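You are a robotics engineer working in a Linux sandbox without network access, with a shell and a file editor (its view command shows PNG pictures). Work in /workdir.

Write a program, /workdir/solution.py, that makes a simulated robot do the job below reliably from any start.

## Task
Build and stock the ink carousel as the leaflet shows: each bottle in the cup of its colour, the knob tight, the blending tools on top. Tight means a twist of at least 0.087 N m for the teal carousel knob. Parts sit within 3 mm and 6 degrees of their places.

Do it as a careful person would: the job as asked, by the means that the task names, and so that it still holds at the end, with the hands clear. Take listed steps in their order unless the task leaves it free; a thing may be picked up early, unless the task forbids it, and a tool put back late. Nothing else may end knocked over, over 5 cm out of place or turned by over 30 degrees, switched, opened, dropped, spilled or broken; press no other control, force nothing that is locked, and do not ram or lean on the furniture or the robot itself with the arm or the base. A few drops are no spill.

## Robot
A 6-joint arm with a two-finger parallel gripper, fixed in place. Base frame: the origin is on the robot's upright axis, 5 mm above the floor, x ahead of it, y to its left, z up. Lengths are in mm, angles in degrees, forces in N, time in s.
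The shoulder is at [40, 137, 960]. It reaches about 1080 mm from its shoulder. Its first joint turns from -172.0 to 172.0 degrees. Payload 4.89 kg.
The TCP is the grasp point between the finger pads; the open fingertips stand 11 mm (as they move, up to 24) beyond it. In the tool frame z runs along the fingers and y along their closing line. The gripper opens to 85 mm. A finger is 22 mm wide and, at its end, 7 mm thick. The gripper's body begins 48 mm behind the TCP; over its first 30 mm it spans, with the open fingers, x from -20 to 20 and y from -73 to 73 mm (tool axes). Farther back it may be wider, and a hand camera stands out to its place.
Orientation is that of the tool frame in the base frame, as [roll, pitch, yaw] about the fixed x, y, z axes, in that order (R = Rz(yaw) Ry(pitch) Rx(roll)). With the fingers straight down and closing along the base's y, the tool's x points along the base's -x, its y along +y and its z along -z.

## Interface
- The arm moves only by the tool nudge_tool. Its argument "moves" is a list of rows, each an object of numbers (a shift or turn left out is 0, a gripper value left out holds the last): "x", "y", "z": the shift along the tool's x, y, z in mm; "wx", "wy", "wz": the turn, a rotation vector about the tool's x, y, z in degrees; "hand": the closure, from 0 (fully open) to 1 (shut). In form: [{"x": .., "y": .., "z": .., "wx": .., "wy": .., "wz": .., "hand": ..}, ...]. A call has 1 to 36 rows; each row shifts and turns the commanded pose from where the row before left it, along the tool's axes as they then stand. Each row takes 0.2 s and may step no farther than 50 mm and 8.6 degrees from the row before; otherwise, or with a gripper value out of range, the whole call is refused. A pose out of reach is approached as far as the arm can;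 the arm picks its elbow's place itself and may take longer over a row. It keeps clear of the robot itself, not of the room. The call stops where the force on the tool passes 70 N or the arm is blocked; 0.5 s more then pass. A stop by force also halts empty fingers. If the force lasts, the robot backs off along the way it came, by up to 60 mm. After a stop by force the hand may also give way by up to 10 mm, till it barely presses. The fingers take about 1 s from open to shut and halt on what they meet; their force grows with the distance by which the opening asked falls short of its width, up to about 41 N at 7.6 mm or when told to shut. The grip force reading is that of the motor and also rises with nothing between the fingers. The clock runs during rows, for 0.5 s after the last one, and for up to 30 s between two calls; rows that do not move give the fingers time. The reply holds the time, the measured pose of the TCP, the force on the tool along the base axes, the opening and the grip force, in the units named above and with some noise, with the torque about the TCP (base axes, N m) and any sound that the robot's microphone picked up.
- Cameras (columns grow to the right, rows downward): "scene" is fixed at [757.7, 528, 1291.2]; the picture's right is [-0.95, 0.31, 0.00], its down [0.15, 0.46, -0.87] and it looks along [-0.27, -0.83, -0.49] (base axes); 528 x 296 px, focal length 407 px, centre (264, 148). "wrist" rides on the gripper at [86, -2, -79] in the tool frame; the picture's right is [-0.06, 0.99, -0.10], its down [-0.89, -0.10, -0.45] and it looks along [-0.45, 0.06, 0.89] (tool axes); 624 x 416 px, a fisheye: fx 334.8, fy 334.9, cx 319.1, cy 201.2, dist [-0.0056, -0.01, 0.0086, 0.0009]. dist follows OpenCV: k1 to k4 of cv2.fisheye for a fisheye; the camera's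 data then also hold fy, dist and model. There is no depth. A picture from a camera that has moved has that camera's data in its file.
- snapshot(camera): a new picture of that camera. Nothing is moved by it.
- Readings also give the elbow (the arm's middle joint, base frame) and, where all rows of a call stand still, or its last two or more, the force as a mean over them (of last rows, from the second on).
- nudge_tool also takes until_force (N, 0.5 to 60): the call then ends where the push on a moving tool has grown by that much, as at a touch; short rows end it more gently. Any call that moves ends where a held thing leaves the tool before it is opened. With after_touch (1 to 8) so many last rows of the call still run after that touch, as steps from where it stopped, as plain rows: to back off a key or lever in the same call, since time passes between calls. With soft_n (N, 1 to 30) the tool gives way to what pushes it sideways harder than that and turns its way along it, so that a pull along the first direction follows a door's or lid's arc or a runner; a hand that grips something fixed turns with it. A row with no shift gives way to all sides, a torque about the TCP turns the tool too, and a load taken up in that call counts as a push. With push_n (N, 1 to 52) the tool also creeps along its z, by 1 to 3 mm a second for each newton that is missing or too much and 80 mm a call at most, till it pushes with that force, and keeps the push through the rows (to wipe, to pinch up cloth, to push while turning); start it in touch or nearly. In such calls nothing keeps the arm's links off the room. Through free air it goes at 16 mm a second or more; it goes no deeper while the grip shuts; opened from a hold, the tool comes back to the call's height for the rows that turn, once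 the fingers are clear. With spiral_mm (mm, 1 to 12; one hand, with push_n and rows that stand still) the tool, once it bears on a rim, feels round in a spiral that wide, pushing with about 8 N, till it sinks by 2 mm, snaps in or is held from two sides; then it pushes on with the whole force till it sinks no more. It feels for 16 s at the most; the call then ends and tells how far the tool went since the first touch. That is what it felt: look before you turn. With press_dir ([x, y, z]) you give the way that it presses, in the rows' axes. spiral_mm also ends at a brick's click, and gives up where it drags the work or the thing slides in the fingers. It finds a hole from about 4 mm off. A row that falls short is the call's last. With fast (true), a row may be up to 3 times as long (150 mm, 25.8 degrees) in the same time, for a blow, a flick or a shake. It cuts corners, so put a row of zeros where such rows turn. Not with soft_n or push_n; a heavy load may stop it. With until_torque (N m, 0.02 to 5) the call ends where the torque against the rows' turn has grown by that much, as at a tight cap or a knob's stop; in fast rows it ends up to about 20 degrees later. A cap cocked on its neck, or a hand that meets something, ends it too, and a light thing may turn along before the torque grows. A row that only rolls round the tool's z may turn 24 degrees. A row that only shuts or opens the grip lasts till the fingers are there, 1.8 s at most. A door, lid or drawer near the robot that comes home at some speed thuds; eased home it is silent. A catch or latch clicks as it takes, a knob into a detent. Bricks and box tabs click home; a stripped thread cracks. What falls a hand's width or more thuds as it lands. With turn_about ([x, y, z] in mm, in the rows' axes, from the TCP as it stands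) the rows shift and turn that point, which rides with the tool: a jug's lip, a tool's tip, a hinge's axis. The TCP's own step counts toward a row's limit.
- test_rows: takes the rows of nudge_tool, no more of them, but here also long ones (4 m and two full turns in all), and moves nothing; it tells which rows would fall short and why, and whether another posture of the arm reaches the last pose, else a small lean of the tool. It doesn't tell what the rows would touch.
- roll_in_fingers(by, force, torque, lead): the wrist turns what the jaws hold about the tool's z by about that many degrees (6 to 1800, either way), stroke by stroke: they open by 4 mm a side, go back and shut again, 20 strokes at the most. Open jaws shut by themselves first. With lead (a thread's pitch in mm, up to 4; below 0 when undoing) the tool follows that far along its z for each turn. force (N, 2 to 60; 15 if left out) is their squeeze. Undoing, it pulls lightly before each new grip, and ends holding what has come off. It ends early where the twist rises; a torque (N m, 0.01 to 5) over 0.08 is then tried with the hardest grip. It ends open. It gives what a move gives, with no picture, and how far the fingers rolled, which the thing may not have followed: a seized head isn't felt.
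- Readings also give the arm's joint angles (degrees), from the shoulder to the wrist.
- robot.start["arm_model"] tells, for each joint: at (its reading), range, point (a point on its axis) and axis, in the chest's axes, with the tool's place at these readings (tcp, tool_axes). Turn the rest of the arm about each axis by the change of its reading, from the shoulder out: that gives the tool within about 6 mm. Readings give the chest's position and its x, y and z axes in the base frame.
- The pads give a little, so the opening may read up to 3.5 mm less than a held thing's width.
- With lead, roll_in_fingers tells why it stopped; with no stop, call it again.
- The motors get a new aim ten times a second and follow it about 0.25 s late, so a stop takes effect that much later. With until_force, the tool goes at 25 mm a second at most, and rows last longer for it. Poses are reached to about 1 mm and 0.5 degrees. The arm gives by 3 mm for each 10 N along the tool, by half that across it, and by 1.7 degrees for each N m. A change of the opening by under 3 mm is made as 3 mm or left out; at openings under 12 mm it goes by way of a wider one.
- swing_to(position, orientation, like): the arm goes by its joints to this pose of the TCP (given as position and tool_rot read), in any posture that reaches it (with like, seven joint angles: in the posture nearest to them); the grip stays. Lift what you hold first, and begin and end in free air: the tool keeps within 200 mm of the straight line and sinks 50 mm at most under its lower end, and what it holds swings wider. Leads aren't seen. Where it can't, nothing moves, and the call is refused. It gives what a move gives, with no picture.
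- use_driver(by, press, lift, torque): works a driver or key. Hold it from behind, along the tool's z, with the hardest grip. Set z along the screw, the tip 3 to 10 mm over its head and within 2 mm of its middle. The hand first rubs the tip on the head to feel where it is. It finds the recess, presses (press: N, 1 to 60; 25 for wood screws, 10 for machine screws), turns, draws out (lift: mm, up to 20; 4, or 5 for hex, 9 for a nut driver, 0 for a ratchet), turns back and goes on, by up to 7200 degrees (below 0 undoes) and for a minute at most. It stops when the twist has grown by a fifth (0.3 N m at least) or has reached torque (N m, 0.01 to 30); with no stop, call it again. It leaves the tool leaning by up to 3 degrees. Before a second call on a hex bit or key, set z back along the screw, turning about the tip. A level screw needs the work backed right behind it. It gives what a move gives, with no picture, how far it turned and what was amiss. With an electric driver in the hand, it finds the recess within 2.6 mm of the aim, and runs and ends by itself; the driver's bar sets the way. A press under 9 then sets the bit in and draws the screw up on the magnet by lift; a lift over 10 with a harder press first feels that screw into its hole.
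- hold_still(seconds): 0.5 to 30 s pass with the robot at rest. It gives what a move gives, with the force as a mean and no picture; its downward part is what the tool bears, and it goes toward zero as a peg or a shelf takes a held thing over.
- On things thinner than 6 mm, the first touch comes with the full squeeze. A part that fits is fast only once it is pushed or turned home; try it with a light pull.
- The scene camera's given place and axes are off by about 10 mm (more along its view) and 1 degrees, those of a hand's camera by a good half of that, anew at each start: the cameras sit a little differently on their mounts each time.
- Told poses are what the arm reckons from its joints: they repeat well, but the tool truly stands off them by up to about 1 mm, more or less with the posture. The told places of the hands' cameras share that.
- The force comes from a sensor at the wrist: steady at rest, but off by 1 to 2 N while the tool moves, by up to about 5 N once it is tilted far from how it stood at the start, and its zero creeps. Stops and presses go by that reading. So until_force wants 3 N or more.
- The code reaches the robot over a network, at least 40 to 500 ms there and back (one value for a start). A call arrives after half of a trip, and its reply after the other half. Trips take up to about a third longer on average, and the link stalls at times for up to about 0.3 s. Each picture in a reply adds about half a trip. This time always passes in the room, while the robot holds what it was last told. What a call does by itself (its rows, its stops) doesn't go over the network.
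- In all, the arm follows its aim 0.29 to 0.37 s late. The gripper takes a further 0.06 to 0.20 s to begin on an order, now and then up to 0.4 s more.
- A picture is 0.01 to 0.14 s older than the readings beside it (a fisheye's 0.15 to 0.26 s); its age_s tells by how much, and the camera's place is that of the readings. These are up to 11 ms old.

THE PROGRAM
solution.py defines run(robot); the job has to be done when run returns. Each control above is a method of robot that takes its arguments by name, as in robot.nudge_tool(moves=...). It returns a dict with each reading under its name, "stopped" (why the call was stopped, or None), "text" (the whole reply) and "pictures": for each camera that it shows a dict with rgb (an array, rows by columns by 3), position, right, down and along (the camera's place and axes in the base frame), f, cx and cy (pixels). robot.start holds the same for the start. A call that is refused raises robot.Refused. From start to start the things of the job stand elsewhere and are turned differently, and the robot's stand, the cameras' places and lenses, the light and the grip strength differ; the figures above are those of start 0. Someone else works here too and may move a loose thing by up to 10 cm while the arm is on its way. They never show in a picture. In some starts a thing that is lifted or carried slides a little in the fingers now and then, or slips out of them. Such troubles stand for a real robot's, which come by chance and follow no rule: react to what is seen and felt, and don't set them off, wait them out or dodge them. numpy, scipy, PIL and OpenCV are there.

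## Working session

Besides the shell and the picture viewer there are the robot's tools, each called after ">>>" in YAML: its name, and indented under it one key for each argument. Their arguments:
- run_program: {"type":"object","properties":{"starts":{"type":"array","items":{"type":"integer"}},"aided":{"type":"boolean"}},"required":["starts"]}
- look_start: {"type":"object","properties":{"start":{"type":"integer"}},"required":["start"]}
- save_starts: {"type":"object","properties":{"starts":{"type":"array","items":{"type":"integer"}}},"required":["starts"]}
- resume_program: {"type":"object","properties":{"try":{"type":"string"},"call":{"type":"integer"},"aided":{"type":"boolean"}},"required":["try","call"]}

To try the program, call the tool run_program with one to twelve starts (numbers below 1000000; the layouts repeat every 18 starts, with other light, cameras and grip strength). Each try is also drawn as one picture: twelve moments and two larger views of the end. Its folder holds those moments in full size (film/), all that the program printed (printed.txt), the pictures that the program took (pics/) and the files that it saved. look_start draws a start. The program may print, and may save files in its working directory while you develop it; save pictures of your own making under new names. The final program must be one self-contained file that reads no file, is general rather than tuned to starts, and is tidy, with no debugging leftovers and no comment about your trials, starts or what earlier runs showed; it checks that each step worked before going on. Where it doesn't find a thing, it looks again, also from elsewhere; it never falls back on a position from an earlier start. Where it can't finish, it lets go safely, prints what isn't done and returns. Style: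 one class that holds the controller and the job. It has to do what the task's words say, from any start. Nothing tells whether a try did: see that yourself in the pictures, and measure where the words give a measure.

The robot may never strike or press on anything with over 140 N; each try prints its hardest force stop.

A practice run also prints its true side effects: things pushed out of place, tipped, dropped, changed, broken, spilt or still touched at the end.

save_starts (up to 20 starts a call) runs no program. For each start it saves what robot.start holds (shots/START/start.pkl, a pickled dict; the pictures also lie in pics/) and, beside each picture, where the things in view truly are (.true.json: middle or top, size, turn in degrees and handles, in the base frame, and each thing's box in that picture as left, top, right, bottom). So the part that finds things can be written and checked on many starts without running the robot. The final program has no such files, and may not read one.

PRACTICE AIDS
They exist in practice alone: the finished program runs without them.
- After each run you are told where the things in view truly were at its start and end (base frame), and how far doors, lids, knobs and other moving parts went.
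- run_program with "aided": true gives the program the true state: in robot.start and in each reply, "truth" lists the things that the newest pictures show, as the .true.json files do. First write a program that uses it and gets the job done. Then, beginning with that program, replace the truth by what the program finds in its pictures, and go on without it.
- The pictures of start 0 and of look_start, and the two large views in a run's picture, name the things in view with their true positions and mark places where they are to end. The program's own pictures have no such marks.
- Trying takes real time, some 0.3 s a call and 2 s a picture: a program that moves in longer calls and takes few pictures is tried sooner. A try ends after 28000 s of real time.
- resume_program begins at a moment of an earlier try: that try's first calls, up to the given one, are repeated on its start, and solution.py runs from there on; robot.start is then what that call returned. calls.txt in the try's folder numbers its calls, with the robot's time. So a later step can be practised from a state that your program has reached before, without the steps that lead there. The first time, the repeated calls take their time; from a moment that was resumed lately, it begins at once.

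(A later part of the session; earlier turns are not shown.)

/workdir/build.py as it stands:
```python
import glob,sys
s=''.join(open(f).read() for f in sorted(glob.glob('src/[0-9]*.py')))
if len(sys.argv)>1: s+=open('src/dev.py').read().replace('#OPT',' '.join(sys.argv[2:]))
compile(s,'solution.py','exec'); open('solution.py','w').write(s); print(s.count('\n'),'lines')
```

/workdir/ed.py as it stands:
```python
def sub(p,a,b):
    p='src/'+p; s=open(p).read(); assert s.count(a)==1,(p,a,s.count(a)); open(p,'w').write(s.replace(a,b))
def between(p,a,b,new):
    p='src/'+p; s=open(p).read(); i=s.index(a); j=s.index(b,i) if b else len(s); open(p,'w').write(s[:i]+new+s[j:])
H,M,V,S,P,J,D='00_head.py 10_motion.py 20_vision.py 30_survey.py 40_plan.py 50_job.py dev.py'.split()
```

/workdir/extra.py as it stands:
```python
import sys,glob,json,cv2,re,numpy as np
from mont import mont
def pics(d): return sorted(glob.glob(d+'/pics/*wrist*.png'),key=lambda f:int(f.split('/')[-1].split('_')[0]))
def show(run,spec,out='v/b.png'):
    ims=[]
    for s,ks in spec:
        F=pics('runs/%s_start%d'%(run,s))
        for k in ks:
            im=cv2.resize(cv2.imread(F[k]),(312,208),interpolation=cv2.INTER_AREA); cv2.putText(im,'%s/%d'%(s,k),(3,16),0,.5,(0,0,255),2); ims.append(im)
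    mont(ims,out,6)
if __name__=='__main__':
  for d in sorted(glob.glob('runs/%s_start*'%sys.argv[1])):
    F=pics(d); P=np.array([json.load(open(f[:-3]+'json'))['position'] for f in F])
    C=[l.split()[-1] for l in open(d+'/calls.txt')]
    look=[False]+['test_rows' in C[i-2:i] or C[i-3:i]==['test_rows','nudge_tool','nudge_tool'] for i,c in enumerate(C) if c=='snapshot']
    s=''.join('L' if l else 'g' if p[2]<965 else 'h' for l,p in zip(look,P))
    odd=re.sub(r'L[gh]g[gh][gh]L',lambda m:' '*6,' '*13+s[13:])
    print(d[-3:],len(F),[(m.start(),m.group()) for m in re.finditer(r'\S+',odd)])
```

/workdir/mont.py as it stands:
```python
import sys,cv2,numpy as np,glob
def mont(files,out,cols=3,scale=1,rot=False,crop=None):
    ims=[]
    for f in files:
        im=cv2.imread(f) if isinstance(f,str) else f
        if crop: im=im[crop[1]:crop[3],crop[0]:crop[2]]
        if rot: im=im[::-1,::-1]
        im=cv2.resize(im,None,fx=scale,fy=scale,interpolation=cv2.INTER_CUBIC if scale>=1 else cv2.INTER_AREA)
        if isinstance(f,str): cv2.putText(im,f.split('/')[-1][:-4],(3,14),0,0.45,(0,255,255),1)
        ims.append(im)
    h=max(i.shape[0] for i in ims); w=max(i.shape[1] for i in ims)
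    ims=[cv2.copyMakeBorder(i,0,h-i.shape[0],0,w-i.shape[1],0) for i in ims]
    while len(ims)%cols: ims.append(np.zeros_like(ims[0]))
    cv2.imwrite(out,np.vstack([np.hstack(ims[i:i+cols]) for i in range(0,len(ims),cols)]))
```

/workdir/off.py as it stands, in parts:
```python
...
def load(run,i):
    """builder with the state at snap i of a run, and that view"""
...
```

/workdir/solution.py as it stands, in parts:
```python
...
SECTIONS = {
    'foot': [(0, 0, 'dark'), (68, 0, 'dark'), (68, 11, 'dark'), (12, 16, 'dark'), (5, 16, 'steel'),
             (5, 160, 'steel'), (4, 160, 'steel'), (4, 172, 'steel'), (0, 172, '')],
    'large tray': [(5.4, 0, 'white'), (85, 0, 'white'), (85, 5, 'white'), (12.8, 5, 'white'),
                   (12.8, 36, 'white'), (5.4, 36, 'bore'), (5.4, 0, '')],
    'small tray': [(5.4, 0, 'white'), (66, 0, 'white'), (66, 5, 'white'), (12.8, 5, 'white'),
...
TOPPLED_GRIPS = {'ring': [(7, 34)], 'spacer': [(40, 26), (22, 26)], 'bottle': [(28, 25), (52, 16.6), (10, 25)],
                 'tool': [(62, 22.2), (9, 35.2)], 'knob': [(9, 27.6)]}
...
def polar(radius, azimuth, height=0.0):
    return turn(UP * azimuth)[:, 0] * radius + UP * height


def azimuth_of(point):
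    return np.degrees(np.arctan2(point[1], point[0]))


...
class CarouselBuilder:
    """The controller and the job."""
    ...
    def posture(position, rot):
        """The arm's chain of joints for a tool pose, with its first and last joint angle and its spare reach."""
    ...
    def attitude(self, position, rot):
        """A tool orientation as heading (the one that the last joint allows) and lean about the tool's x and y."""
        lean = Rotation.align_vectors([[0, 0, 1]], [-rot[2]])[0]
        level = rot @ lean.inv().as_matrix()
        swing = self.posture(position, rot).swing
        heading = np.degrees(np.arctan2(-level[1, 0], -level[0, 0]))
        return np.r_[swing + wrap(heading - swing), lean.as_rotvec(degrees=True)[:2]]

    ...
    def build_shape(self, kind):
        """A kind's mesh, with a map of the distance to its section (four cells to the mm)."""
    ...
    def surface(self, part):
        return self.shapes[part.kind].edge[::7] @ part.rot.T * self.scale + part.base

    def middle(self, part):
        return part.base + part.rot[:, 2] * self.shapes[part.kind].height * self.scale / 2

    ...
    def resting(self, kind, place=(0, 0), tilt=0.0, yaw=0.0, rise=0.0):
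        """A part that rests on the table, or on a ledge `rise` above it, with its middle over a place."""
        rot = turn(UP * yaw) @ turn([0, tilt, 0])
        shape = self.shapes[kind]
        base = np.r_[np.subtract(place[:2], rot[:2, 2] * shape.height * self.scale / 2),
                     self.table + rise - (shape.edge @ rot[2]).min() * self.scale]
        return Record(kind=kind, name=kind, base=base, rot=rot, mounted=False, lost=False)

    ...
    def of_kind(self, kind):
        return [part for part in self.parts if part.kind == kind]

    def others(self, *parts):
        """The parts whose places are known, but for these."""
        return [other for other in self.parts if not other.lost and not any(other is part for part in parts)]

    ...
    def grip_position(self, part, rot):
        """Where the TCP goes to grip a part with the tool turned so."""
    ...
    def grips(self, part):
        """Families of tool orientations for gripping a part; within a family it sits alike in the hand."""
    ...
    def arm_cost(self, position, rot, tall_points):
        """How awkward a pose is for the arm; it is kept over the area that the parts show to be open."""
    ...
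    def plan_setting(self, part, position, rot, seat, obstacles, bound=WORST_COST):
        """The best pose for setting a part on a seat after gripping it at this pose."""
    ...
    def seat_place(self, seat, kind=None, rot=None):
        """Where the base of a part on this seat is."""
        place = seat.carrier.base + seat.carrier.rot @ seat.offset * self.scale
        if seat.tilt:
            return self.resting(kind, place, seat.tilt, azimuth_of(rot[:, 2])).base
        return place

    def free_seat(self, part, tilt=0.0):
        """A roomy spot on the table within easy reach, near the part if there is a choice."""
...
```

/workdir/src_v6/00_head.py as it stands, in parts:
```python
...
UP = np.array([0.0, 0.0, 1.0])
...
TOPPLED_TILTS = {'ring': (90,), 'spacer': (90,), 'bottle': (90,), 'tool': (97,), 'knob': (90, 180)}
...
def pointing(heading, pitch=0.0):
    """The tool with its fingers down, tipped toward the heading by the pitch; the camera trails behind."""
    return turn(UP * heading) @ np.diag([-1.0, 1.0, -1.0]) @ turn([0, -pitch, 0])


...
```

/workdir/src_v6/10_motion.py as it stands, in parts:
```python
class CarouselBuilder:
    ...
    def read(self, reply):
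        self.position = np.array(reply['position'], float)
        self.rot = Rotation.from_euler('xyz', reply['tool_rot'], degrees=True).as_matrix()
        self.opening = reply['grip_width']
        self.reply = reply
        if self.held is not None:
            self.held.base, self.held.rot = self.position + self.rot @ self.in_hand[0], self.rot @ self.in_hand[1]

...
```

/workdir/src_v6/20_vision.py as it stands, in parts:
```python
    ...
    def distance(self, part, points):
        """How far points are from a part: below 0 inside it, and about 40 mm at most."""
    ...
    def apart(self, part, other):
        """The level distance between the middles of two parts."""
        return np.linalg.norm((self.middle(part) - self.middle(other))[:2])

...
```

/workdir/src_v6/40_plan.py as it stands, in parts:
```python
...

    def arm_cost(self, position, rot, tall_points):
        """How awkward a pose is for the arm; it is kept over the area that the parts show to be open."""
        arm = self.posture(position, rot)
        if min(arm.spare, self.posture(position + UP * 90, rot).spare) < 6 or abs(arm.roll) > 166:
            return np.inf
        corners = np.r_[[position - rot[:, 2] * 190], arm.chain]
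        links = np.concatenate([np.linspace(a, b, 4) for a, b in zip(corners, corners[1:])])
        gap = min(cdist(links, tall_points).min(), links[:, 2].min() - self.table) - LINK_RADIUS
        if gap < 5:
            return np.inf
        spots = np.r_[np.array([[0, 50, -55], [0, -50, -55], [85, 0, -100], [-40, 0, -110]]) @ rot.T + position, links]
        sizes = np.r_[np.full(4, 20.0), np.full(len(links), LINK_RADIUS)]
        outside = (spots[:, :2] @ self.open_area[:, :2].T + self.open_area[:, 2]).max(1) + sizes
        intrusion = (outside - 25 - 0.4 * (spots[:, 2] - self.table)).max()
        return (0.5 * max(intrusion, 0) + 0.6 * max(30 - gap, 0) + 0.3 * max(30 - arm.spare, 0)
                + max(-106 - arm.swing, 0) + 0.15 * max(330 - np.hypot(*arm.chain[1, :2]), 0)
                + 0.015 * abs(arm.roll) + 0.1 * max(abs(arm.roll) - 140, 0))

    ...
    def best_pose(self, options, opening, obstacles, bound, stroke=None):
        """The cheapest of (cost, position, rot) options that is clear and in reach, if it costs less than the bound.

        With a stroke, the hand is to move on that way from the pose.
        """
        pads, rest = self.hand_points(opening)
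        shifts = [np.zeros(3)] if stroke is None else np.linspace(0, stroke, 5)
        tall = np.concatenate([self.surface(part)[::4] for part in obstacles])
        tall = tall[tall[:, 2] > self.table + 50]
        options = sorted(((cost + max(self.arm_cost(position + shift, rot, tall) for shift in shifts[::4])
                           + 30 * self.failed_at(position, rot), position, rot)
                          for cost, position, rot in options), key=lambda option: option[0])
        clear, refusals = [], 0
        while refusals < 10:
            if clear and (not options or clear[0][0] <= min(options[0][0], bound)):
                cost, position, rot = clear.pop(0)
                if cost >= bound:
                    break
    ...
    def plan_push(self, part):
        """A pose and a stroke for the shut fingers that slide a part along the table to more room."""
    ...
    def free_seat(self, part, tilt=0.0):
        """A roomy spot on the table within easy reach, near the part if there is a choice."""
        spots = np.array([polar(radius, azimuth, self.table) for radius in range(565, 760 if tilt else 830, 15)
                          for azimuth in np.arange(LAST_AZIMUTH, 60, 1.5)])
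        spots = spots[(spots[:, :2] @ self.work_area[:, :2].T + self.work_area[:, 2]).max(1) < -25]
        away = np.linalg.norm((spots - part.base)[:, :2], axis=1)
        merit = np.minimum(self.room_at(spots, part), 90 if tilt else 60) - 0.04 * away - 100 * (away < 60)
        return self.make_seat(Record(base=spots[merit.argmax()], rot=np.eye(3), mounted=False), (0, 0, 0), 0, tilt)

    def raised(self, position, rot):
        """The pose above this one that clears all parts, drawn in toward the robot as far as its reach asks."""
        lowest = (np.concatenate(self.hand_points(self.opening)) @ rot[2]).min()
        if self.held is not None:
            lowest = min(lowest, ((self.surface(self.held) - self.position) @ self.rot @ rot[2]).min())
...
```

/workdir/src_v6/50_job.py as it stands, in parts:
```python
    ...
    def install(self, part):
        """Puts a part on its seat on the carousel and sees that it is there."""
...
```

View /workdir/v/a.png

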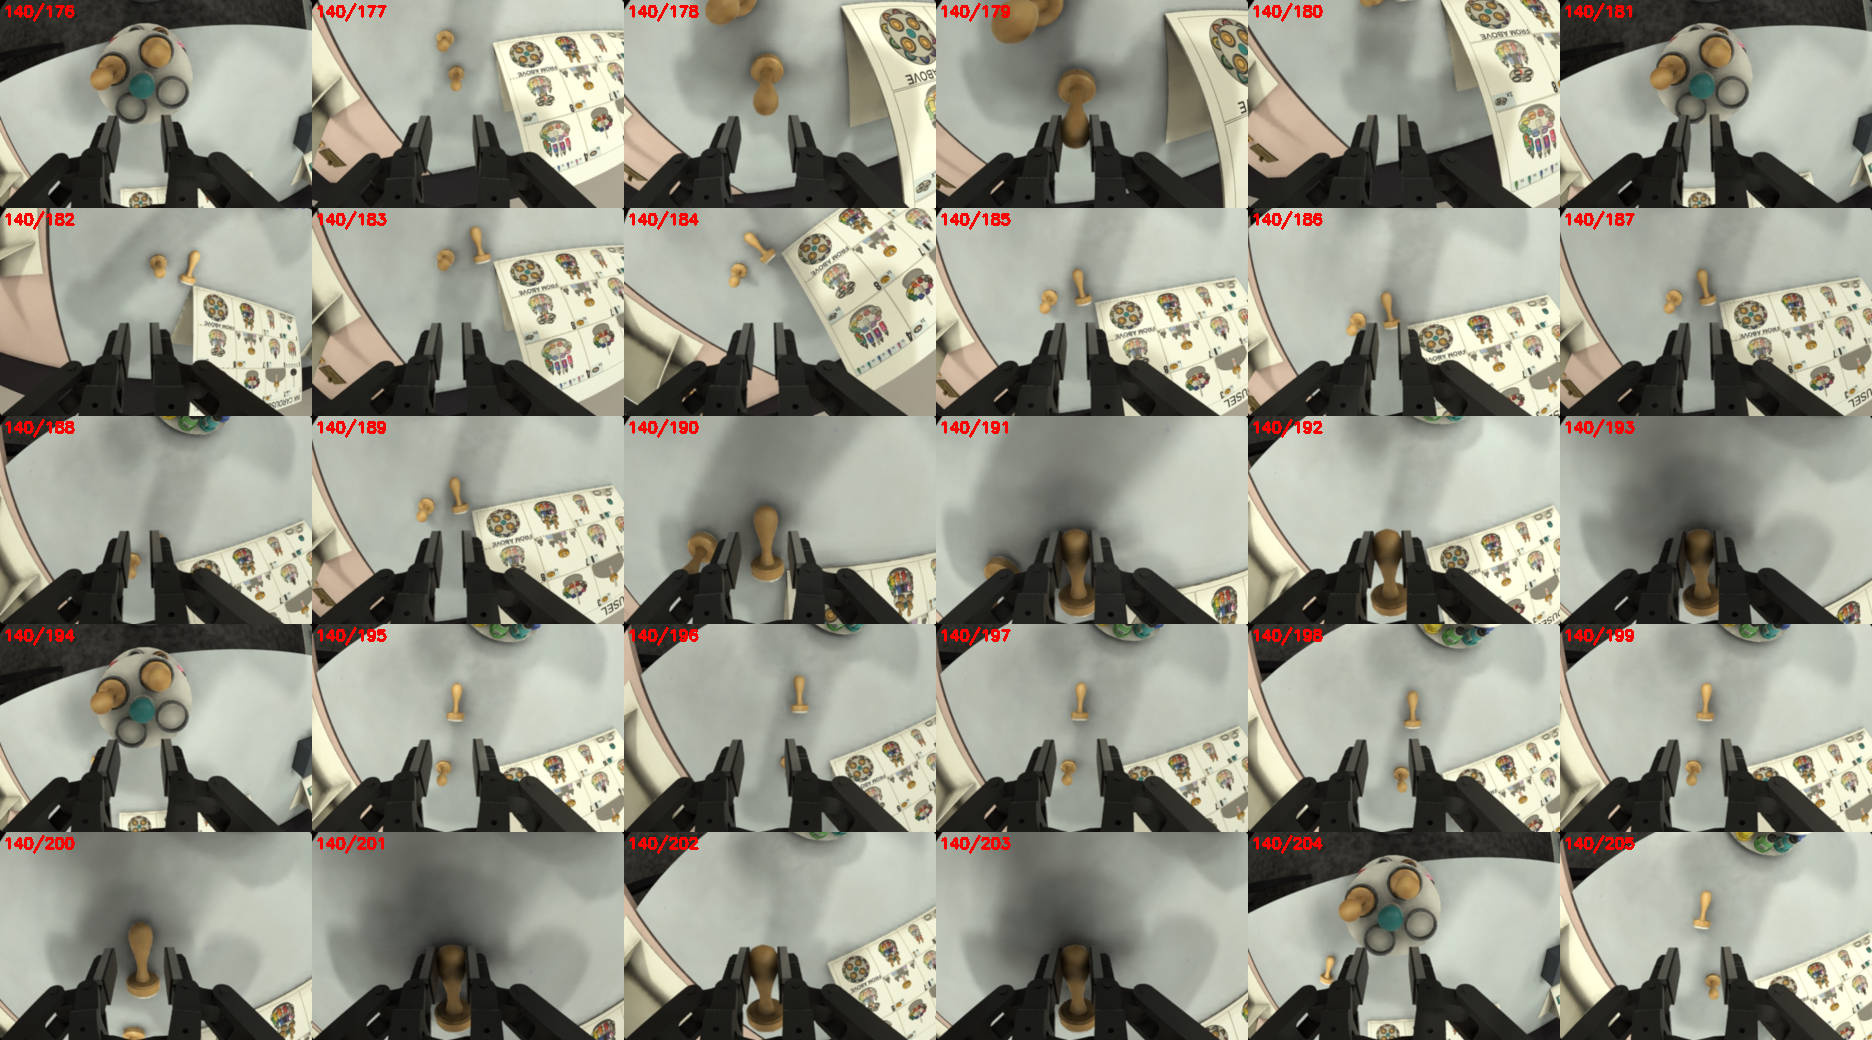

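View /workdir/v/b.png

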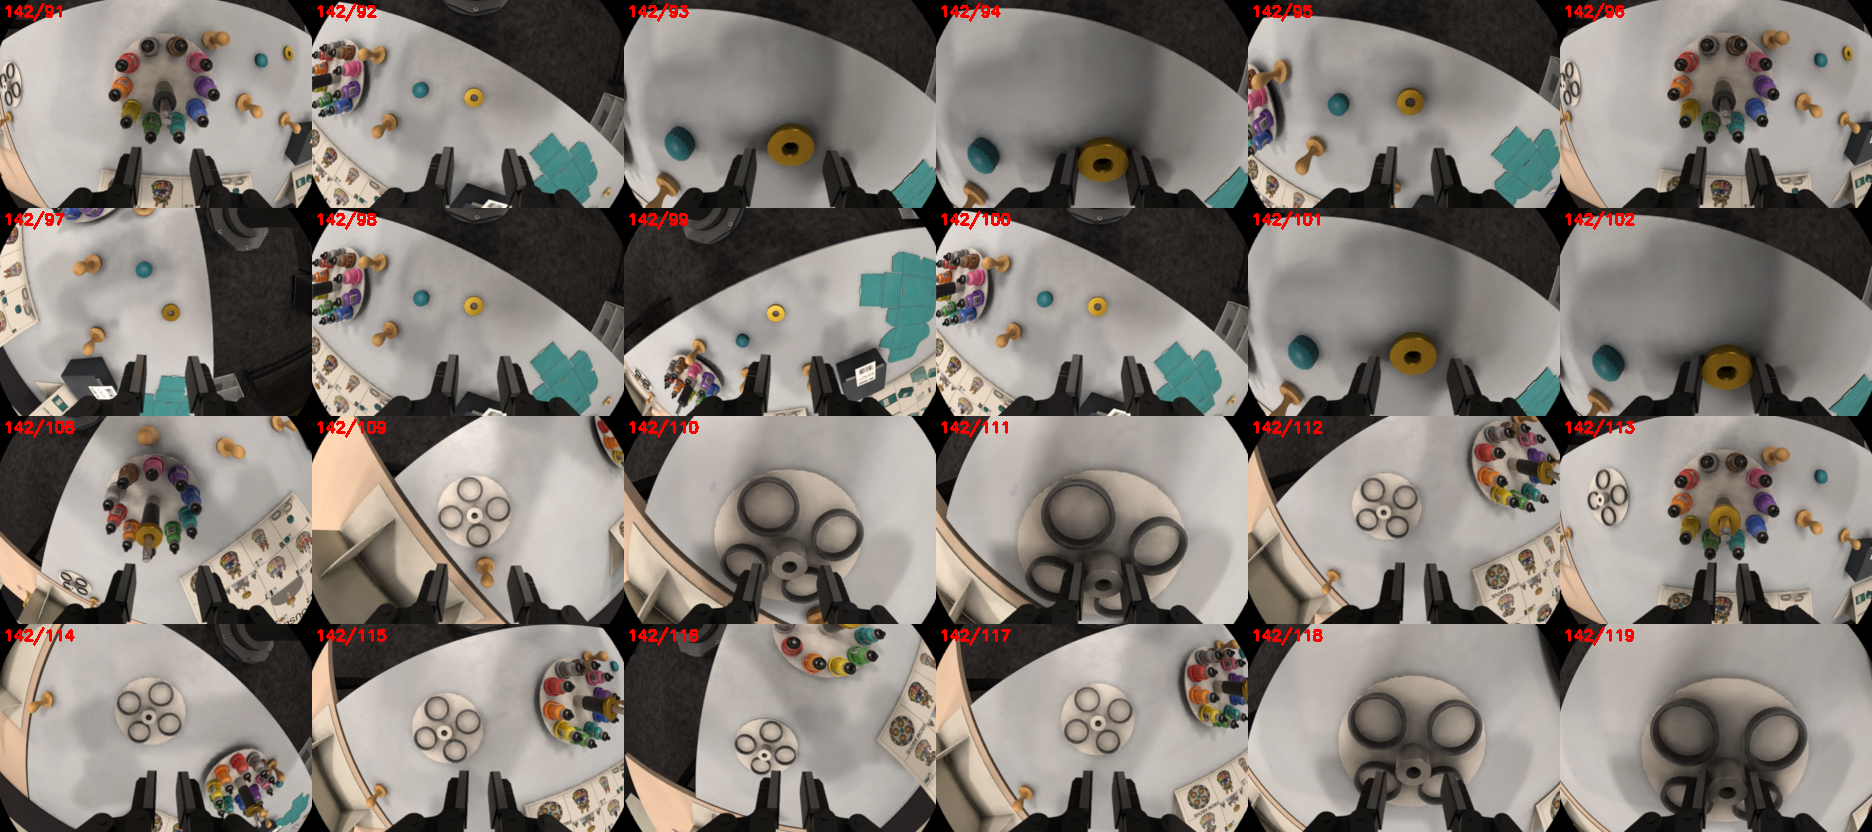

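```bash
cd /workdir && cat > calls.py <<'E'
import sys
d,a,b=sys.argv[1],int(sys.argv[2]),int(sys.argv[3])
k=0; out=''
for l in open('runs/%s/calls.txt'%d):
    w=l.split()
    if w[-1]=='snapshot':
        k+=1
        if a<=k<=b: out+='\n[pic %d call %s t %s]'%(k,w[0],w[1])
    elif a<=k<b: out+=' '+w[-1][0]+('%.1f'%(float(w[1])-t) if len(sys.argv)>4 else '')
    t=float(w[1])
print(out)
E
python calls.py 038_start140 185 206 t; ls runs/038_start140 runs/038_start142; cat runs/038_start142/printed.txt; cat t22.py | head -40
```

```text
[pic 185 call 1061 t 1858.7] t0.5 t0.2 t0.3 t0.2 t0.9 n1.9
[pic 186 call 1068 t 1862.9] t0.4 t0.2 n1.9
[pic 187 call 1072 t 1865.6] t0.4 t0.3 t0.2 t0.3 t0.3 t0.2 t0.3 t0.3 n1.8
[pic 188 call 1082 t 1869.9] t0.4 t0.2 n1.9
[pic 189 call 1086 t 1872.6] t0.4 t0.3 t0.3 t0.2 n1.9 n2.6 n4.9
[pic 190 call 1094 t 1883.5] n1.6 n1.5 n1.4 n3.5 n2.1
[pic 191 call 1100 t 1893.8] n2.2 n3.8
[pic 192 call 1103 t 1900.1] n8.2 n3.2
[pic 193 call 1106 t 1911.8] n1.6 n1.4 n1.5 h1.2 n2.0 n1.7 n3.3 t0.2 n2.5
[pic 194 call 1116 t 1927.4] t0.5 n2.4
[pic 195 call 1119 t 1930.7] t0.5 t0.3 t0.2 t0.3 t0.9 n1.8
[pic 196 call 1126 t 1934.9] t0.4 n1.9
[pic 197 call 1129 t 1937.4] t0.4 t0.3 t0.2 t0.3 t0.3 t0.2 t0.3 t0.2 n1.7
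[pic 198 call 1139 t 1941.5] t0.4 n1.6
[pic 199 call 1142 t 1943.8] t0.4 t0.2 t0.3 t0.3 t0.2 t0.3 t0.2 t0.3 t0.3 t0.2 t0.3 n1.6 n2.7 n4.9
[pic 200 call 1157 t 1956.2] n3.7 n2.1
[pic 201 call 1160 t 1962.2] n2.2 n3.3
[pic 202 call 1163 t 1967.9] n8.2 n3.3
[pic 203 call 1166 t 1979.6] n1.6 h1.2 n2.0 n1.6 n3.3 t0.2 n2.5
[pic 204 call 1174 t 1992.2] t0.5 n2.5
[pic 205 call 1177 t 1995.4] t0.4 t0.3 t0.2 t0.3 t0.8 n1.9
[pic 206 call 1184 t 1999.5]
runs/038_start140:
calls.txt
film
film.png
pics
printed.txt
solution.py

runs/038_start142:
calls.txt
film
film.png
pics
printed.txt
solution.py
The knob is tight at 0.52 N m.
The carousel is built and stocked.
import glob,re
for f in sorted(glob.glob('runs/019*/log.txt')+glob.glob('runs/02*/log.txt')):
    out=[];n=None
    for l in open(f):
        if l.startswith('PLAN'):
            m=re.findall(r'array\(\[(.*?)\]',l); name=l[5:].split(' [')[0]; n=0 if m and 'aside' not in l else None; pit=m and m[-1].split(',')[1].strip()
        elif n is not None and 'FORCE' in l: n+=1
        elif n is not None and l.startswith('  lower'):
            if n>2: out.append('%s p%s n%d %s'%(name,pit,n,l.split()[1][0]))
            n=None
    if out: print(f[5:-8],' | '.join(out))
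```

```bash
cd /workdir && sed -n 1,110p src/20_vision.py
```

```text
    # ---------------------------------------------------------------- shapes

    @staticmethod
    def lathe(section, centre):
        """Faces and edges of the solid that a half section sweeps out about an upright axis."""
        corners = np.array([c[:2] for c in section], float)
        points, materials = [], []
        for a, b, corner in zip(corners, corners[1:], section):
            count = int(np.ceil(np.linalg.norm(b - a) / 5))
            points += list(np.linspace(a, b, count, endpoint=False))
            materials += [corner[2]] * count
        points, materials = np.array(points + [corners[-1]]), np.array(materials)
        count = int(24 + points[:, 0].max())
        step = 2 * np.pi / count

        def sweep(rz, shift=0.0):
            a = (np.arange(count) + shift) * step
            return np.stack([np.outer(rz[:, 0], np.cos(a)), np.outer(rz[:, 0], np.sin(a)),
                             np.outer(rz[:, 1], np.ones(count))], -1).reshape(-1, 3)

        start, run = points[:-1], np.diff(points, axis=0)
        middle, normal = start + run / 2, unit(run[:, ::-1] * [1, -1])
        before = np.roll(normal, 1, axis=0)
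        line = ((normal * before).sum(1) < 0.3) & ((run * before).sum(1) < 0)
        line |= (materials != np.roll(materials, 1)) & (materials != 'shoulder')
        return dict(
            face=sweep(middle) + centre, normal=sweep(normal), material=np.repeat(materials, count),
            area=np.repeat(np.linalg.norm(run, axis=1) * middle[:, 0] * step, count),
            edge=np.r_[sweep(start), sweep(middle, 0.5)] + centre,
            along=np.r_[np.cross(UP, sweep(start)) * step, sweep(run, 0.5)],
            left=np.r_[sweep(before), sweep(normal)], right=np.r_[sweep(normal), sweep(normal, 1)],
            line=np.r_[np.repeat(line, count), np.zeros(len(run) * count, bool)])

    def build_shape(self, kind):
        """A kind's mesh, with a map of the distance to its section (four cells to the mm)."""
        section = SECTIONS[kind]
        pieces = [self.lathe(section, 0.0)]
        if kind in CUPS:
            count, circle, inner, outer, floor, rim = CUPS[kind]
            for i in range(count):
                cup = [(r, z, 'cup %d' % i) for r, z in
                       ((inner, floor), (outer, floor), (outer, rim), (inner, rim), (inner, floor))]
                pieces.append(self.lathe(cup, turn(UP * 360 * i / count)[:, 0] * circle))
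        shape = Record(**{key: np.concatenate([p[key] for p in pieces]) for key in pieces[0]})
        corners = np.array([c[:2] for c in section], float)
        shape.radius, shape.height = corners.max(0)
        solid = np.zeros((int(shape.height + 80) * 4, int(shape.radius + 40) * 4), np.uint8)
        cv2.fillPoly(solid, [np.round((corners + [0, 40]) * 4).astype(np.int32)], 1)
        shape.distance = (cv2.distanceTransform(1 - solid, cv2.DIST_L2, 5)
                          - cv2.distanceTransform(solid, cv2.DIST_L2, 5)) / 4
        return shape

    def distance(self, part, points):
        """How far points are from a part: below 0 inside it, and about 40 mm at most."""
        local = (points - part.base) @ part.rot / self.scale
        radius, z = np.hypot(local[..., 0], local[..., 1]), local[..., 2]
        table = self.shapes[part.kind].distance
        gap = table[np.clip((z + 40) * 4 + 0.5, 0, table.shape[0] - 1).astype(int),
                    np.minimum(radius * 4 + 0.5, table.shape[1] - 1).astype(int)]
        if part.kind in CUPS:
            count, circle, inner, outer, _, rim = CUPS[part.kind]
            half = np.pi / count
            angle = (np.arctan2(local[..., 1], local[..., 0]) + half) % (2 * half) - half
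            off = np.hypot(radius * np.cos(angle) - circle, radius * np.sin(angle))
            gap = np.minimum(gap, np.maximum(np.maximum(inner - off, off - outer), np.maximum(z - rim, -z)))
        return gap * self.scale

    @staticmethod
    def upright(part):
        return part.rot[2, 2] > 0.85

    @staticmethod
    def lying(part):
        return abs(part.rot[2, 2]) <= 0.85

    def surface(self, part):
        return self.shapes[part.kind].edge[::7] @ part.rot.T * self.scale + part.base

    def middle(self, part):
        return part.base + part.rot[:, 2] * self.shapes[part.kind].height * self.scale / 2

    def rise(self, part):
        """How far a part's lowest point is above the table."""
        return self.surface(part)[:, 2].min() - self.table

    def apart(self, part, other):
        """The level distance between the middles of two parts."""
        return np.linalg.norm((self.middle(part) - self.middle(other))[:2])

    def footprint(self, part, other):
        """The radius round a part that the middle of another can't be in, if both rest at one height."""
        return 0.87 * self.shapes[part.kind].radius * self.scale * (abs(self.rise(part) - self.rise(other)) < 3)

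    # ---------------------------------------------------------------- camera

    def make_view(self, picture, position, rot, opening):
        """A wrist picture with the pose that it was taken from."""
        view = Record(rgb=np.asarray(picture['rgb']), told_position=np.array(picture['position'], float),
                      told_axes=np.array([picture[k] for k in ('right', 'down', 'along')], float).T,
                      focal=np.array([picture['f'], picture['fy']]), dist=picture['dist'],
                      centre=np.array([picture['cx'], picture['cy']]), tool=(position, rot, opening))
        view.smooth = cv2.GaussianBlur(view.rgb.astype(np.float32), (0, 0), 0.7)
        self.mount_view(view)
        return view

    def mount_view(self, view):
        """Applies the measured camera mount to a view and masks the hand in it."""
        view.eye, view.axes = self.camera(view, self.mount)
        position, rot, opening = view.tool
        free = np.ones(view.rgb.shape[:2], np.uint8)
```

```bash
cd /workdir && python - <<'E'
from extra import pics
import json,numpy as np
F=pics('runs/038_start140')
for k in (191,193,201,203,211,213,221,223,231,233,241,243):
    j=json.load(open(F[k][:-3]+'json')); print(k,np.round(j['position']),np.round(j['along'],2),np.round(j['right'],2))
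E
ls runs/*/log.pkl | tail -20; cat rep.py | head -30
```

```text
191 [ 177. -751.  842.] [ 0.27 -0.39 -0.88] [0.89 0.45 0.07]
193 [ 148. -630.  849.] [ 0.13 -0.46 -0.88] [0.99 0.16 0.06]
201 [ 148. -630.  842.] [ 0.13 -0.46 -0.88] [0.99 0.15 0.06]
203 [ 122. -622.  851.] [ 0.05 -0.48 -0.88] [ 1.   -0.    0.06]
211 [ 122. -621.  841.] [ 0.05 -0.48 -0.88] [ 1.   -0.01  0.06]
213 [ 167. -626.  851.] [ 0.12 -0.46 -0.88] [0.99 0.15 0.06]
221 [ 167. -626.  842.] [ 0.13 -0.45 -0.88] [0.98 0.18 0.06]
223 [ 125. -635.  847.] [ 0.05 -0.48 -0.88] [ 1.   -0.01  0.06]
231 [ 126. -636.  842.] [ 0.04 -0.48 -0.88] [ 1.   -0.02  0.06]
233 [ 101. -609.  852.] [ 0.06 -0.47 -0.88] [1.   0.   0.06]
241 [ 100. -613.  842.] [ 0.05 -0.47 -0.88] [1.   0.   0.06]
243 [ 147. -632.  849.] [ 0.12 -0.45 -0.88] [0.99 0.16 0.06]
runs/024_start18/log.pkl
runs/024_start5/log.pkl
runs/024_start6/log.pkl
runs/027_start10/log.pkl
runs/027_start13/log.pkl
runs/027_start15/log.pkl
runs/027_start16/log.pkl
runs/027_start18/log.pkl
runs/027_start2/log.pkl
runs/027_start5/log.pkl
runs/027_start6/log.pkl
runs/028_start109/log.pkl
runs/028_start110/log.pkl
runs/028_start111/log.pkl
runs/028_start112/log.pkl
runs/028_start113/log.pkl
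runs/028_start114/log.pkl
runs/028_start115/log.pkl
runs/028_start116/log.pkl
runs/028_start117/log.pkl
import sys,re,glob
run=sys.argv[1]
for d in sorted(glob.glob('runs/%s_start*'%run),key=lambda d:int(d.split('start')[1])):
    if len(sys.argv)>2 and d.split('start')[1] not in sys.argv[2:]: continue
    print('==',d)
    try: L=open(d+'/log.txt').read().split('\n')
    except Exception: print('no log',open(d+'/printed.txt').read()[-500:]); continue
    name=''
    for i,l in enumerate(L):
        if l.startswith('PLAN'): name=l[5:].split('[')[0]
        show=any(k in l for k in ('stock','LOST','FOUND','TAKE','BRING','SET_ASIDE','SEATED','SCREW_DOWN False','lower False','left the tool','aside','None','blocked','thud','NOTE'))
        m=re.search(r'err \[(.*?)\] tilt (\d+)',l)
        if m and 'hold' in l:
            e=list(map(float,m.group(1).split()))
            show|=(2.6<max(map(abs,e))<40 or int(m.group(2))>2)
        if l.startswith('FAILED'): print('\n'.join(x[:150] for x in L[i:] if x.strip() and '~~' not in x and '^^' not in x)[-330:]); break
        if show: print(name,'|',re.sub(' +',' ',l.strip().replace('array','').replace('; the commanded pose is now the measured one',''))[:170])
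```

```bash
cd /workdir && ls runs/*_start{14,32,104,122}/log.pkl 2>/dev/null; cat > t26.py <<'E'
import pickle,glob,sys,numpy as np,copy,time
from solution import *
np.set_printoptions(suppress=True,precision=1,linewidth=200)
def load(f):
    pics=pickle.load(open(f,'rb')); b=CarouselBuilder.__new__(CarouselBuilder)
    b.shapes={k:b.build_shape(k) for k in SECTIONS}; b.failures=[]; b.held=None
    first=[p for p in pics if p['state'][3] and any(q.mounted for q in p['state'][3])][0]
    places=[p.base[:2] for p in first['state'][3]]
    by_robot=[polar(350,azimuth_of(p)+a)[:2] for p in places for a in (-40,40)]
    b.work_area=ConvexHull(places).equations; b.open_area=ConvexHull(places+by_robot).equations
    b.mount,b.table,b.scale,b.parts=pics[-1]['state']; b.foot=b.of_kind('foot')[0]
    b.position,b.rot,b.opening=pics[-1]['p'],pics[-1]['R'],30.
    b.reachable=lambda w:True
    return b,pics
if __name__=='__main__':
    b,pics=load(sorted(glob.glob('runs/*_start14/log.pkl')+glob.glob('runs/*_start32/log.pkl')+glob.glob('runs/*_start104/log.pkl'))[-1])
    print(b.table,b.scale,b.foot.base,[p.name for p in b.parts if not p.mounted])
    t=b.of_kind('tool')[2]; t.mounted=False; seat=t.seat
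    t2=b.of_kind('tool')[3]; t2.mounted=False; t2.base=np.array([130,-850,b.table])
    for xy in ((150,-720),(122,-710),(190,-830)):
        r=b.resting('tool',np.r_[xy,b.table],97,95); t.base,t.rot=r.base,r.rot
        print('tool',b.middle(t),t.rot[:,2])
        obst=b.others(t); tall=np.concatenate([b.surface(p)[::4] for p in obst]); tall=tall[tall[:,2]>b.table+50]
        for name,s in (('cup',seat),('free',b.free_seat(t,0))):
            print(name,b.seat_place(s))
            for grip in TOPPLED_GRIPS['tool'][:1]:
                t.grip=grip
                for rots in b.grips(t):
                    rot=rots[0]; pos=b.grip_position(t,rot)
                    st=b.plan_setting(t,pos,rot,s,obst,1e9)
                    if st:
                        arm=b.posture(pos,rot); corners=np.r_[[pos-rot[:,2]*190],arm.chain]
                        links=np.concatenate([np.linspace(a,c,4) for a,c in zip(corners,corners[1:])])
                        print('  ',b.attitude(pos,rot),'set %.0f'%st.cost,b.attitude(st.position,st.rot),'take %.0f'%b.arm_cost(pos,rot,tall),'gap %.0f'%(cdist(links,tall).min()-60),'roll %.0f swing %.0f'%(arm.roll,arm.swing))
E
python t26.py
```

```text
runs/008_start14/log.pkl
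runs/017_start32/log.pkl
runs/019_start14/log.pkl
runs/022_start104/log.pkl
739.9922399428457 0.9712258747112003 [ 210.7 -509.   740. ] []
tool [ 150. -720.  754.] [-0.1  1.  -0.1]
cup [ 183.2 -539.5  873.1]
   [-265.    0.   45.] set 14 [-158.9    0.   -52. ] take inf gap -31 roll 171 swing -97
   [-265.    0.   54.] set 11 [-86.9   0.  -43. ] take inf gap -40 roll 172 swing -98
   [-85.   0. -46.] set 15 [-86.9   0.   51. ] take inf gap -31 roll -8 swing -97
   [-85.   0. -54.] set 14 [-86.9   0.   43. ] take inf gap -40 roll -8 swing -98
free [ 199.1 -717.9  740. ]
   [-265.    0.   45.] set 13 [-36.   0. -52.] take inf gap -31 roll 171 swing -97
   [-265.    0.   54.] set 12 [-36.   0. -43.] take inf gap -40 roll 172 swing -98
   [-85.   0. -46.] set 16 [-135.    0.   51.] take inf gap -31 roll -8 swing -97
   [-85.   0. -54.] set 14 [-126.    0.   43.] take inf gap -40 roll -8 swing -98
tool [ 122. -710.  754.] [-0.1  1.  -0.1]
cup [ 183.2 -539.5  873.1]
   [-265.    0.   45.] set 14 [-158.9    0.   -52. ] take inf gap -6 roll 169 swing -100
   [-265.    0.   54.] set 11 [-86.9   0.  -43. ] take inf gap -17 roll 170 swing -101
   [-85.   0. -46.] set 15 [-86.9   0.   51. ] take inf gap -6 roll -11 swing -101
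   [-85.   0. -54.] set 14 [-86.9   0.   43. ] take inf gap -17 roll -10 swing -101
free [ 133.6 -687.1  740. ]
   [-265.    0.   45.] set 13 [-72.   0. -52.] take inf gap -6 roll 169 swing -100
   [-265.    0.   54.] set 12 [-63.   0. -43.] take inf gap -17 roll 170 swing -101
   [-85.   0. -46.] set 16 [-126.    0.   51.] take inf gap -6 roll -11 swing -101
   [-85.   0. -54.] set 14 [-108.    0.   43.] take inf gap -17 roll -10 swing -101
tool [ 190. -830.  754.] [-0.1  1.  -0.1]
cup [ 183.2 -539.5  873.1]
   [-265.    0.   45.] set 14 [-158.9    0.   -52. ] take inf gap -57 roll 175 swing -92
   [-265.    0.   54.] set 11 [-86.9   0.  -43. ] take inf gap -47 roll 176 swing -92
   [-85.   0. -46.] set 15 [-86.9   0.   51. ] take inf gap -53 roll -5 swing -92
   [-85.   0. -54.] set 14 [-86.9   0.   43. ] take inf gap -47 roll -4 swing -92
free [ 219.1 -790.2  740. ]
   [-265.    0.   45.] set 13 [-36.   0. -52.] take inf gap -57 roll 175 swing -92
   [-265.    0.   54.] set 12 [-45.   0. -43.] take inf gap -47 roll 176 swing -92
   [-85.   0. -46.] set 16 [-162.    0.   51.] take inf gap -53 roll -5 swing -92
   [-85.   0. -54.] set 15 [-153.    0.   43.] take inf gap -47 roll -4 swing -92
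```

```bash
cd /workdir && python - <<'E'
from extra import show
show('038',[(140,list(range(22,40))),(129,[64,65,66,67,68,70,73,76,79,92,93,94])],'v/a.png')
E
python calls.py 038_start142 92 97 t;  python calls.py 038_start142 109 130 t
```

```text
[pic 92 call 411 t 831.6] t0.6 t0.4 n1.9 n3.0 n4.9
[pic 93 call 417 t 842.7] n1.8 n2.1 n2.1
[pic 94 call 421 t 849.1] n2.3 n1.6
[pic 95 call 424 t 853.3] n2.5 t0.3 n3.2
[pic 96 call 428 t 859.6] t0.9 n3.8
[pic 97 call 431 t 864.6]

[pic 109 call 479 t 948.5] t0.6 t0.4 n1.5 n2.7 n5.0
[pic 110 call 485 t 959.0] n1.8 n2.6 n2.1
[pic 111 call 489 t 965.8] n2.3 n4.1
[pic 112 call 492 t 972.5] n1.9 t0.3 n2.5
[pic 113 call 496 t 977.5] t1.0 n2.7
[pic 114 call 499 t 981.5] t0.5 n3.1
[pic 115 call 502 t 985.4] t0.5 n3.1
[pic 116 call 505 t 989.4] t3.0 n3.1
[pic 117 call 508 t 995.8] t0.6 t0.4 n1.9 n2.7 n5.2
[pic 118 call 514 t 1006.9] n1.9 n2.5 n2.3
[pic 119 call 518 t 1013.9] n2.3 n5.0
[pic 120 call 521 t 1021.5] n2.5
[pic 121 call 523 t 1024.3] n2.2 n1.5 n1.6 h1.3 n5.2 n2.1 n1.9 t0.3 n1.9
[pic 122 call 533 t 1042.7] t0.7 n2.5
[pic 123 call 536 t 1046.2] t0.6 t0.4 n1.7 n2.7 n5.0
[pic 124 call 542 t 1056.9] n1.7 n1.6 n1.5 n2.9 n2.2
[pic 125 call 548 t 1067.1] n2.3 n4.3
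[pic 126 call 551 t 1074.0] n2.5
[pic 127 call 553 t 1076.8] n2.3 h1.4 n2.0 n1.9 n1.5 n1.3 n4.5 n2.3 n8.2 n1.5 n1.5 n2.2 n9.3 n2.1 n8.2 n1.5 n2.2 n12.5 n1.8 n8.2 n1.5 n1.5 n1.5 n1.6 n1.9 n10.1 n1.8 n8.1 n1.6 n1.5 n1.5 n1.5 n2.2 n9.9 n2.1 n8.2 n1.5 n1.6 n1.5 n1.5 n2.2 n9.4 n1.9 n8.2 n1.5 n1.5 n1.6 n1.5 n2.2 n8.9 n1.9 n8.2 n1.3 n1.6 n2.1 n10.1 n1.8 n8.1 n1.4 n1.5 n2.1 n1.3 n1.8 n1.1 n1.2 n1.1 n1.1 n1.1 n1.2 n1.1 n1.2 n1.1 n1.1 n1.2 n1.1 n1.1 n1.2 n1.1 n1.1 n1.2 n1.1 n1.1 n1.1 n1.2 n1.1 n1.2 n1.1 n1.1 n1.1 n1.2 n1.1 n1.2 n1.1 n1.7 n1.9 t0.4 n4.1
[pic 128 call 651 t 1340.3] t0.7 n2.3
[pic 129 call 654 t 1343.6] t0.6 t0.3 n1.6 n2.6 n5.1
[pic 130 call 660 t 1354.1]
```

View /workdir/v/a.png

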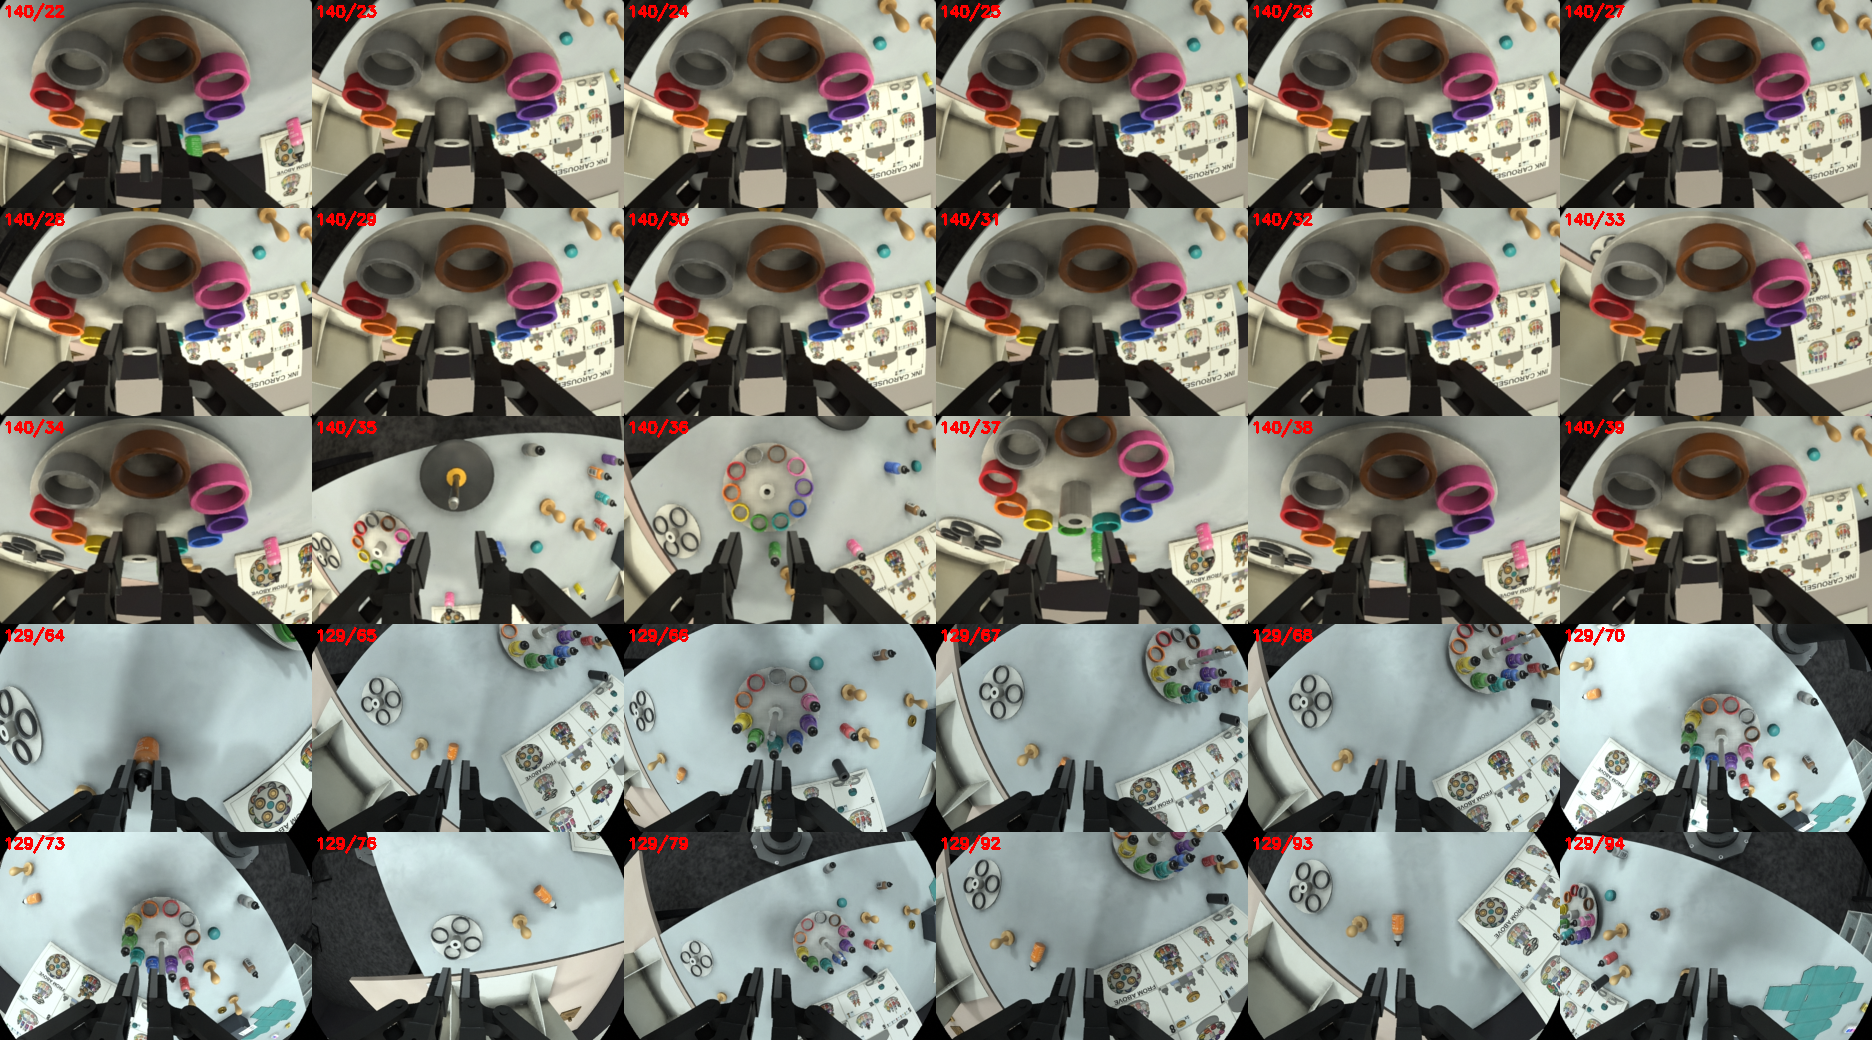

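```bash
cd /workdir && cat t23.py | head -50; cat > t27.py <<'E'
# Monte Carlo of the planner: a toppled part at a random place; ideal transfers.
import sys,glob,pickle,copy,numpy as np,importlib
from multiprocessing import Pool
from t26 import *
def files():
    best={}
    for f in sorted(glob.glob('runs/02[2-8]*/log.pkl')+glob.glob('runs/019*/log.pkl')):
        log=open(f[:-3]+'txt').read()
        if 'DONE' in log and log.count('PLAN')>=20 and 'NOTE drop' not in log: best[int(f.split('start')[1].split('/')[0])%18]=f
    return best
def trial(arg):
    f,seed=arg; rng=np.random.default_rng(seed); b,pics=load(f)
    ks=[i for i,p in enumerate(pics) if p['by']=='take' and p['held']]
    ks=[i for i in ks if pics[i]['state'][3][pics[i]['held'][0]].kind in ('bottle','tool','spacer','knob')]
    w=np.array([{'bottle':1,'tool':2,'spacer':3,'knob':3}[pics[i]['state'][3][pics[i]['held'][0]].kind] for i in ks],float)
    p=pics[rng.choice(ks,p=w/w.sum())]; b.mount,b.table,b.scale,b.parts=p['state']; b.foot=b.of_kind('foot')[0]
    for q in b.parts: q.left=[]
    part=b.parts[p['held'][0]]; home=part.base.copy()
    for _ in range(200):
        xy=home+polar(rng.uniform(20,130),rng.uniform(0,360))+(b.foot.base-home)*rng.uniform(0,.4)
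        r=b.resting(part.kind,np.r_[xy[:2],b.table],rng.choice(TOPPLED_TILTS[part.kind]),rng.uniform(0,360)); part.base,part.rot=r.base,r.rot
        if min(b.distance(o,b.surface(part)).min() for o in b.others(part))>0 and (b.work_area@np.r_[b.middle(part)[:2],1]).max()<50 and b.apart(part,b.foot)>85: break
    story=['%s r%.0f az%.0f d%.0f'%(part.kind,np.hypot(*b.middle(part)[:2]),azimuth_of(b.middle(part)),b.apart(part,b.foot))]
    def transfer(q,seat):
        plan=b.plan(q,seat)
        if plan is None: return None
        rot=plan[1]@plan[0].T@q.rot
        q.rot=b.resting(q.kind,tilt=seat.tilt,yaw=azimuth_of(rot[:,2 if seat.tilt else 0])).rot; q.base=b.seat_place(seat,q.kind,q.rot)
        story.append('%s%s'%('' if q is part else q.kind,'seat' if seat.carrier.mounted else 't%d'%seat.tilt)); return True
    def push(q):
        plan=b.plan_push(q)
        if plan is not None: q.base=q.base+plan[2]*0.85; story.append('push')
        return plan is not None
    b.transfer=transfer; b.push_clear=push; b.review=lambda *a:None; b.look_at=lambda *a:None; b.seated=lambda p:True; b.inspect_carousel=lambda *a:True
    try: b.install(part); ok=True
    except RuntimeError: ok=False
    return ok,f.split('start')[1][:-8],seed,story
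if __name__=='__main__':
    F=files(); print(len(F),'layouts'); n=int(sys.argv[1])
    with Pool() as P: R=P.map(trial,[(f,1000*k+s) for k,f in F.items() for s in range(n)],1)
    print(sum(r[0] for r in R),'/',len(R),np.bincount([len(r[3])-1 for r in R]))
    for r in R:
        if not r[0] or len(r[3])>6: print(*r[:3],' '.join(r[3]))
E
nproc; time OMP_NUM_THREADS=1 OPENBLAS_NUM_THREADS=1 timeout 560 python t27.py 15
```

```text
import glob,re,sys
for f in sorted(glob.glob('runs/*/log.txt')):
    if len(sys.argv)>1 and f[5:8]<sys.argv[1]: continue
    L=open(f).read().split('\n')
    sc=[re.search(r'scale ([\d.]+)',l).group(1) for l in L if l.startswith('stock mount')]
    on=False; off=''; tz=[]
    for i,l in enumerate(L):
        if l.startswith('PLAN'): on=l.startswith('PLAN knob') and 'aside' not in l; off=''
        if on and 'offset' in l: off=l.strip()
        if on and l.strip().startswith('lower'):
            nxt=[x for x in L[i+1:i+400] if 'SCREW_DOWN' in x][:1]
            ti=[x for x in L[i+1:i+400] if 'NOTE tighten' in x][-1:]
            print(f[5:-8],sc,off,re.sub(' +',' ',l.strip()),'|',re.sub(' +',' ',L[i+1].split('] F')[-1])[:28],'|',nxt and nxt[0].split()[1],ti and ti[0].split('above')[-1])
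2
18 layouts
266 / 270 [  3 111 118  28   7   1   1   0   0   0   0   0   1]
False 104 14001 tool r764 az-83 d272 t97 t97 t97 t97 t97 t97 t97 t97 t97 t97 t97 t97
True 104 14010 knob r682 az-55 d187 t90 t90 t90 t90 t0 seat
False 100 10008 knob r686 az-49 d88
False 101 11009 bottle r716 az-28 d106
False 106 16001 bottle r629 az-10 d100
real	4m41.774s
user	9m11.178s
sys	0m5.321s
```

```bash
cd /workdir && python - <<'E'
from ed import *
sub(P,'''        tall = np.concatenate([self.surface(part)[::4] for part in obstacles])
        tall = tall[tall[:, 2] > self.table + 50]
''','''        tall = self.tall_points(obstacles)
''')
sub(P,'''    def arm_cost(self, position, rot, tall_points):''','''    def tall_points(self, obstacles):
        """Points on the obstacles that are high enough to meet the arm's links."""
        points = np.concatenate([self.surface(part)[::4] for part in obstacles])
        return points[points[:, 2] > self.table + 50]

    def arm_cost(self, position, rot, tall_points):''')
sub(P,'''        """A roomy spot on the table within easy reach, near the part if there is a choice."""
''','''        """A roomy spot on the table within easy reach, near the part if there is a choice.

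        A part is laid only where the arm has room to lean in and stand it up later.
        """
''')
sub(P,'''- 100 * (away < 60)
''','''- 100 * (away < 60)
        if tilt:
            tall = self.tall_points(self.others(part))
            for skew in (-12, 12):
                merit -= [min(self.arm_cost(spot + UP * 12, pointing(azimuth_of(spot) + skew, 50), tall), 100)
                          for spot in spots]
''')
E
python build.py; time OMP_NUM_THREADS=1 OPENBLAS_NUM_THREADS=1 timeout 570 python t27.py 15
```

```text
1684 lines
18 layouts
267 / 270 [  3 111 122  29   5]
False 100 10008 knob r686 az-49 d88
False 101 11009 bottle r716 az-28 d106
False 106 16001 bottle r629 az-10 d100
real	5m5.699s
user	9m58.788s
sys	0m4.514s
```

```bash
cd /workdir && python build.py dev
```

```text
1789 lines
```

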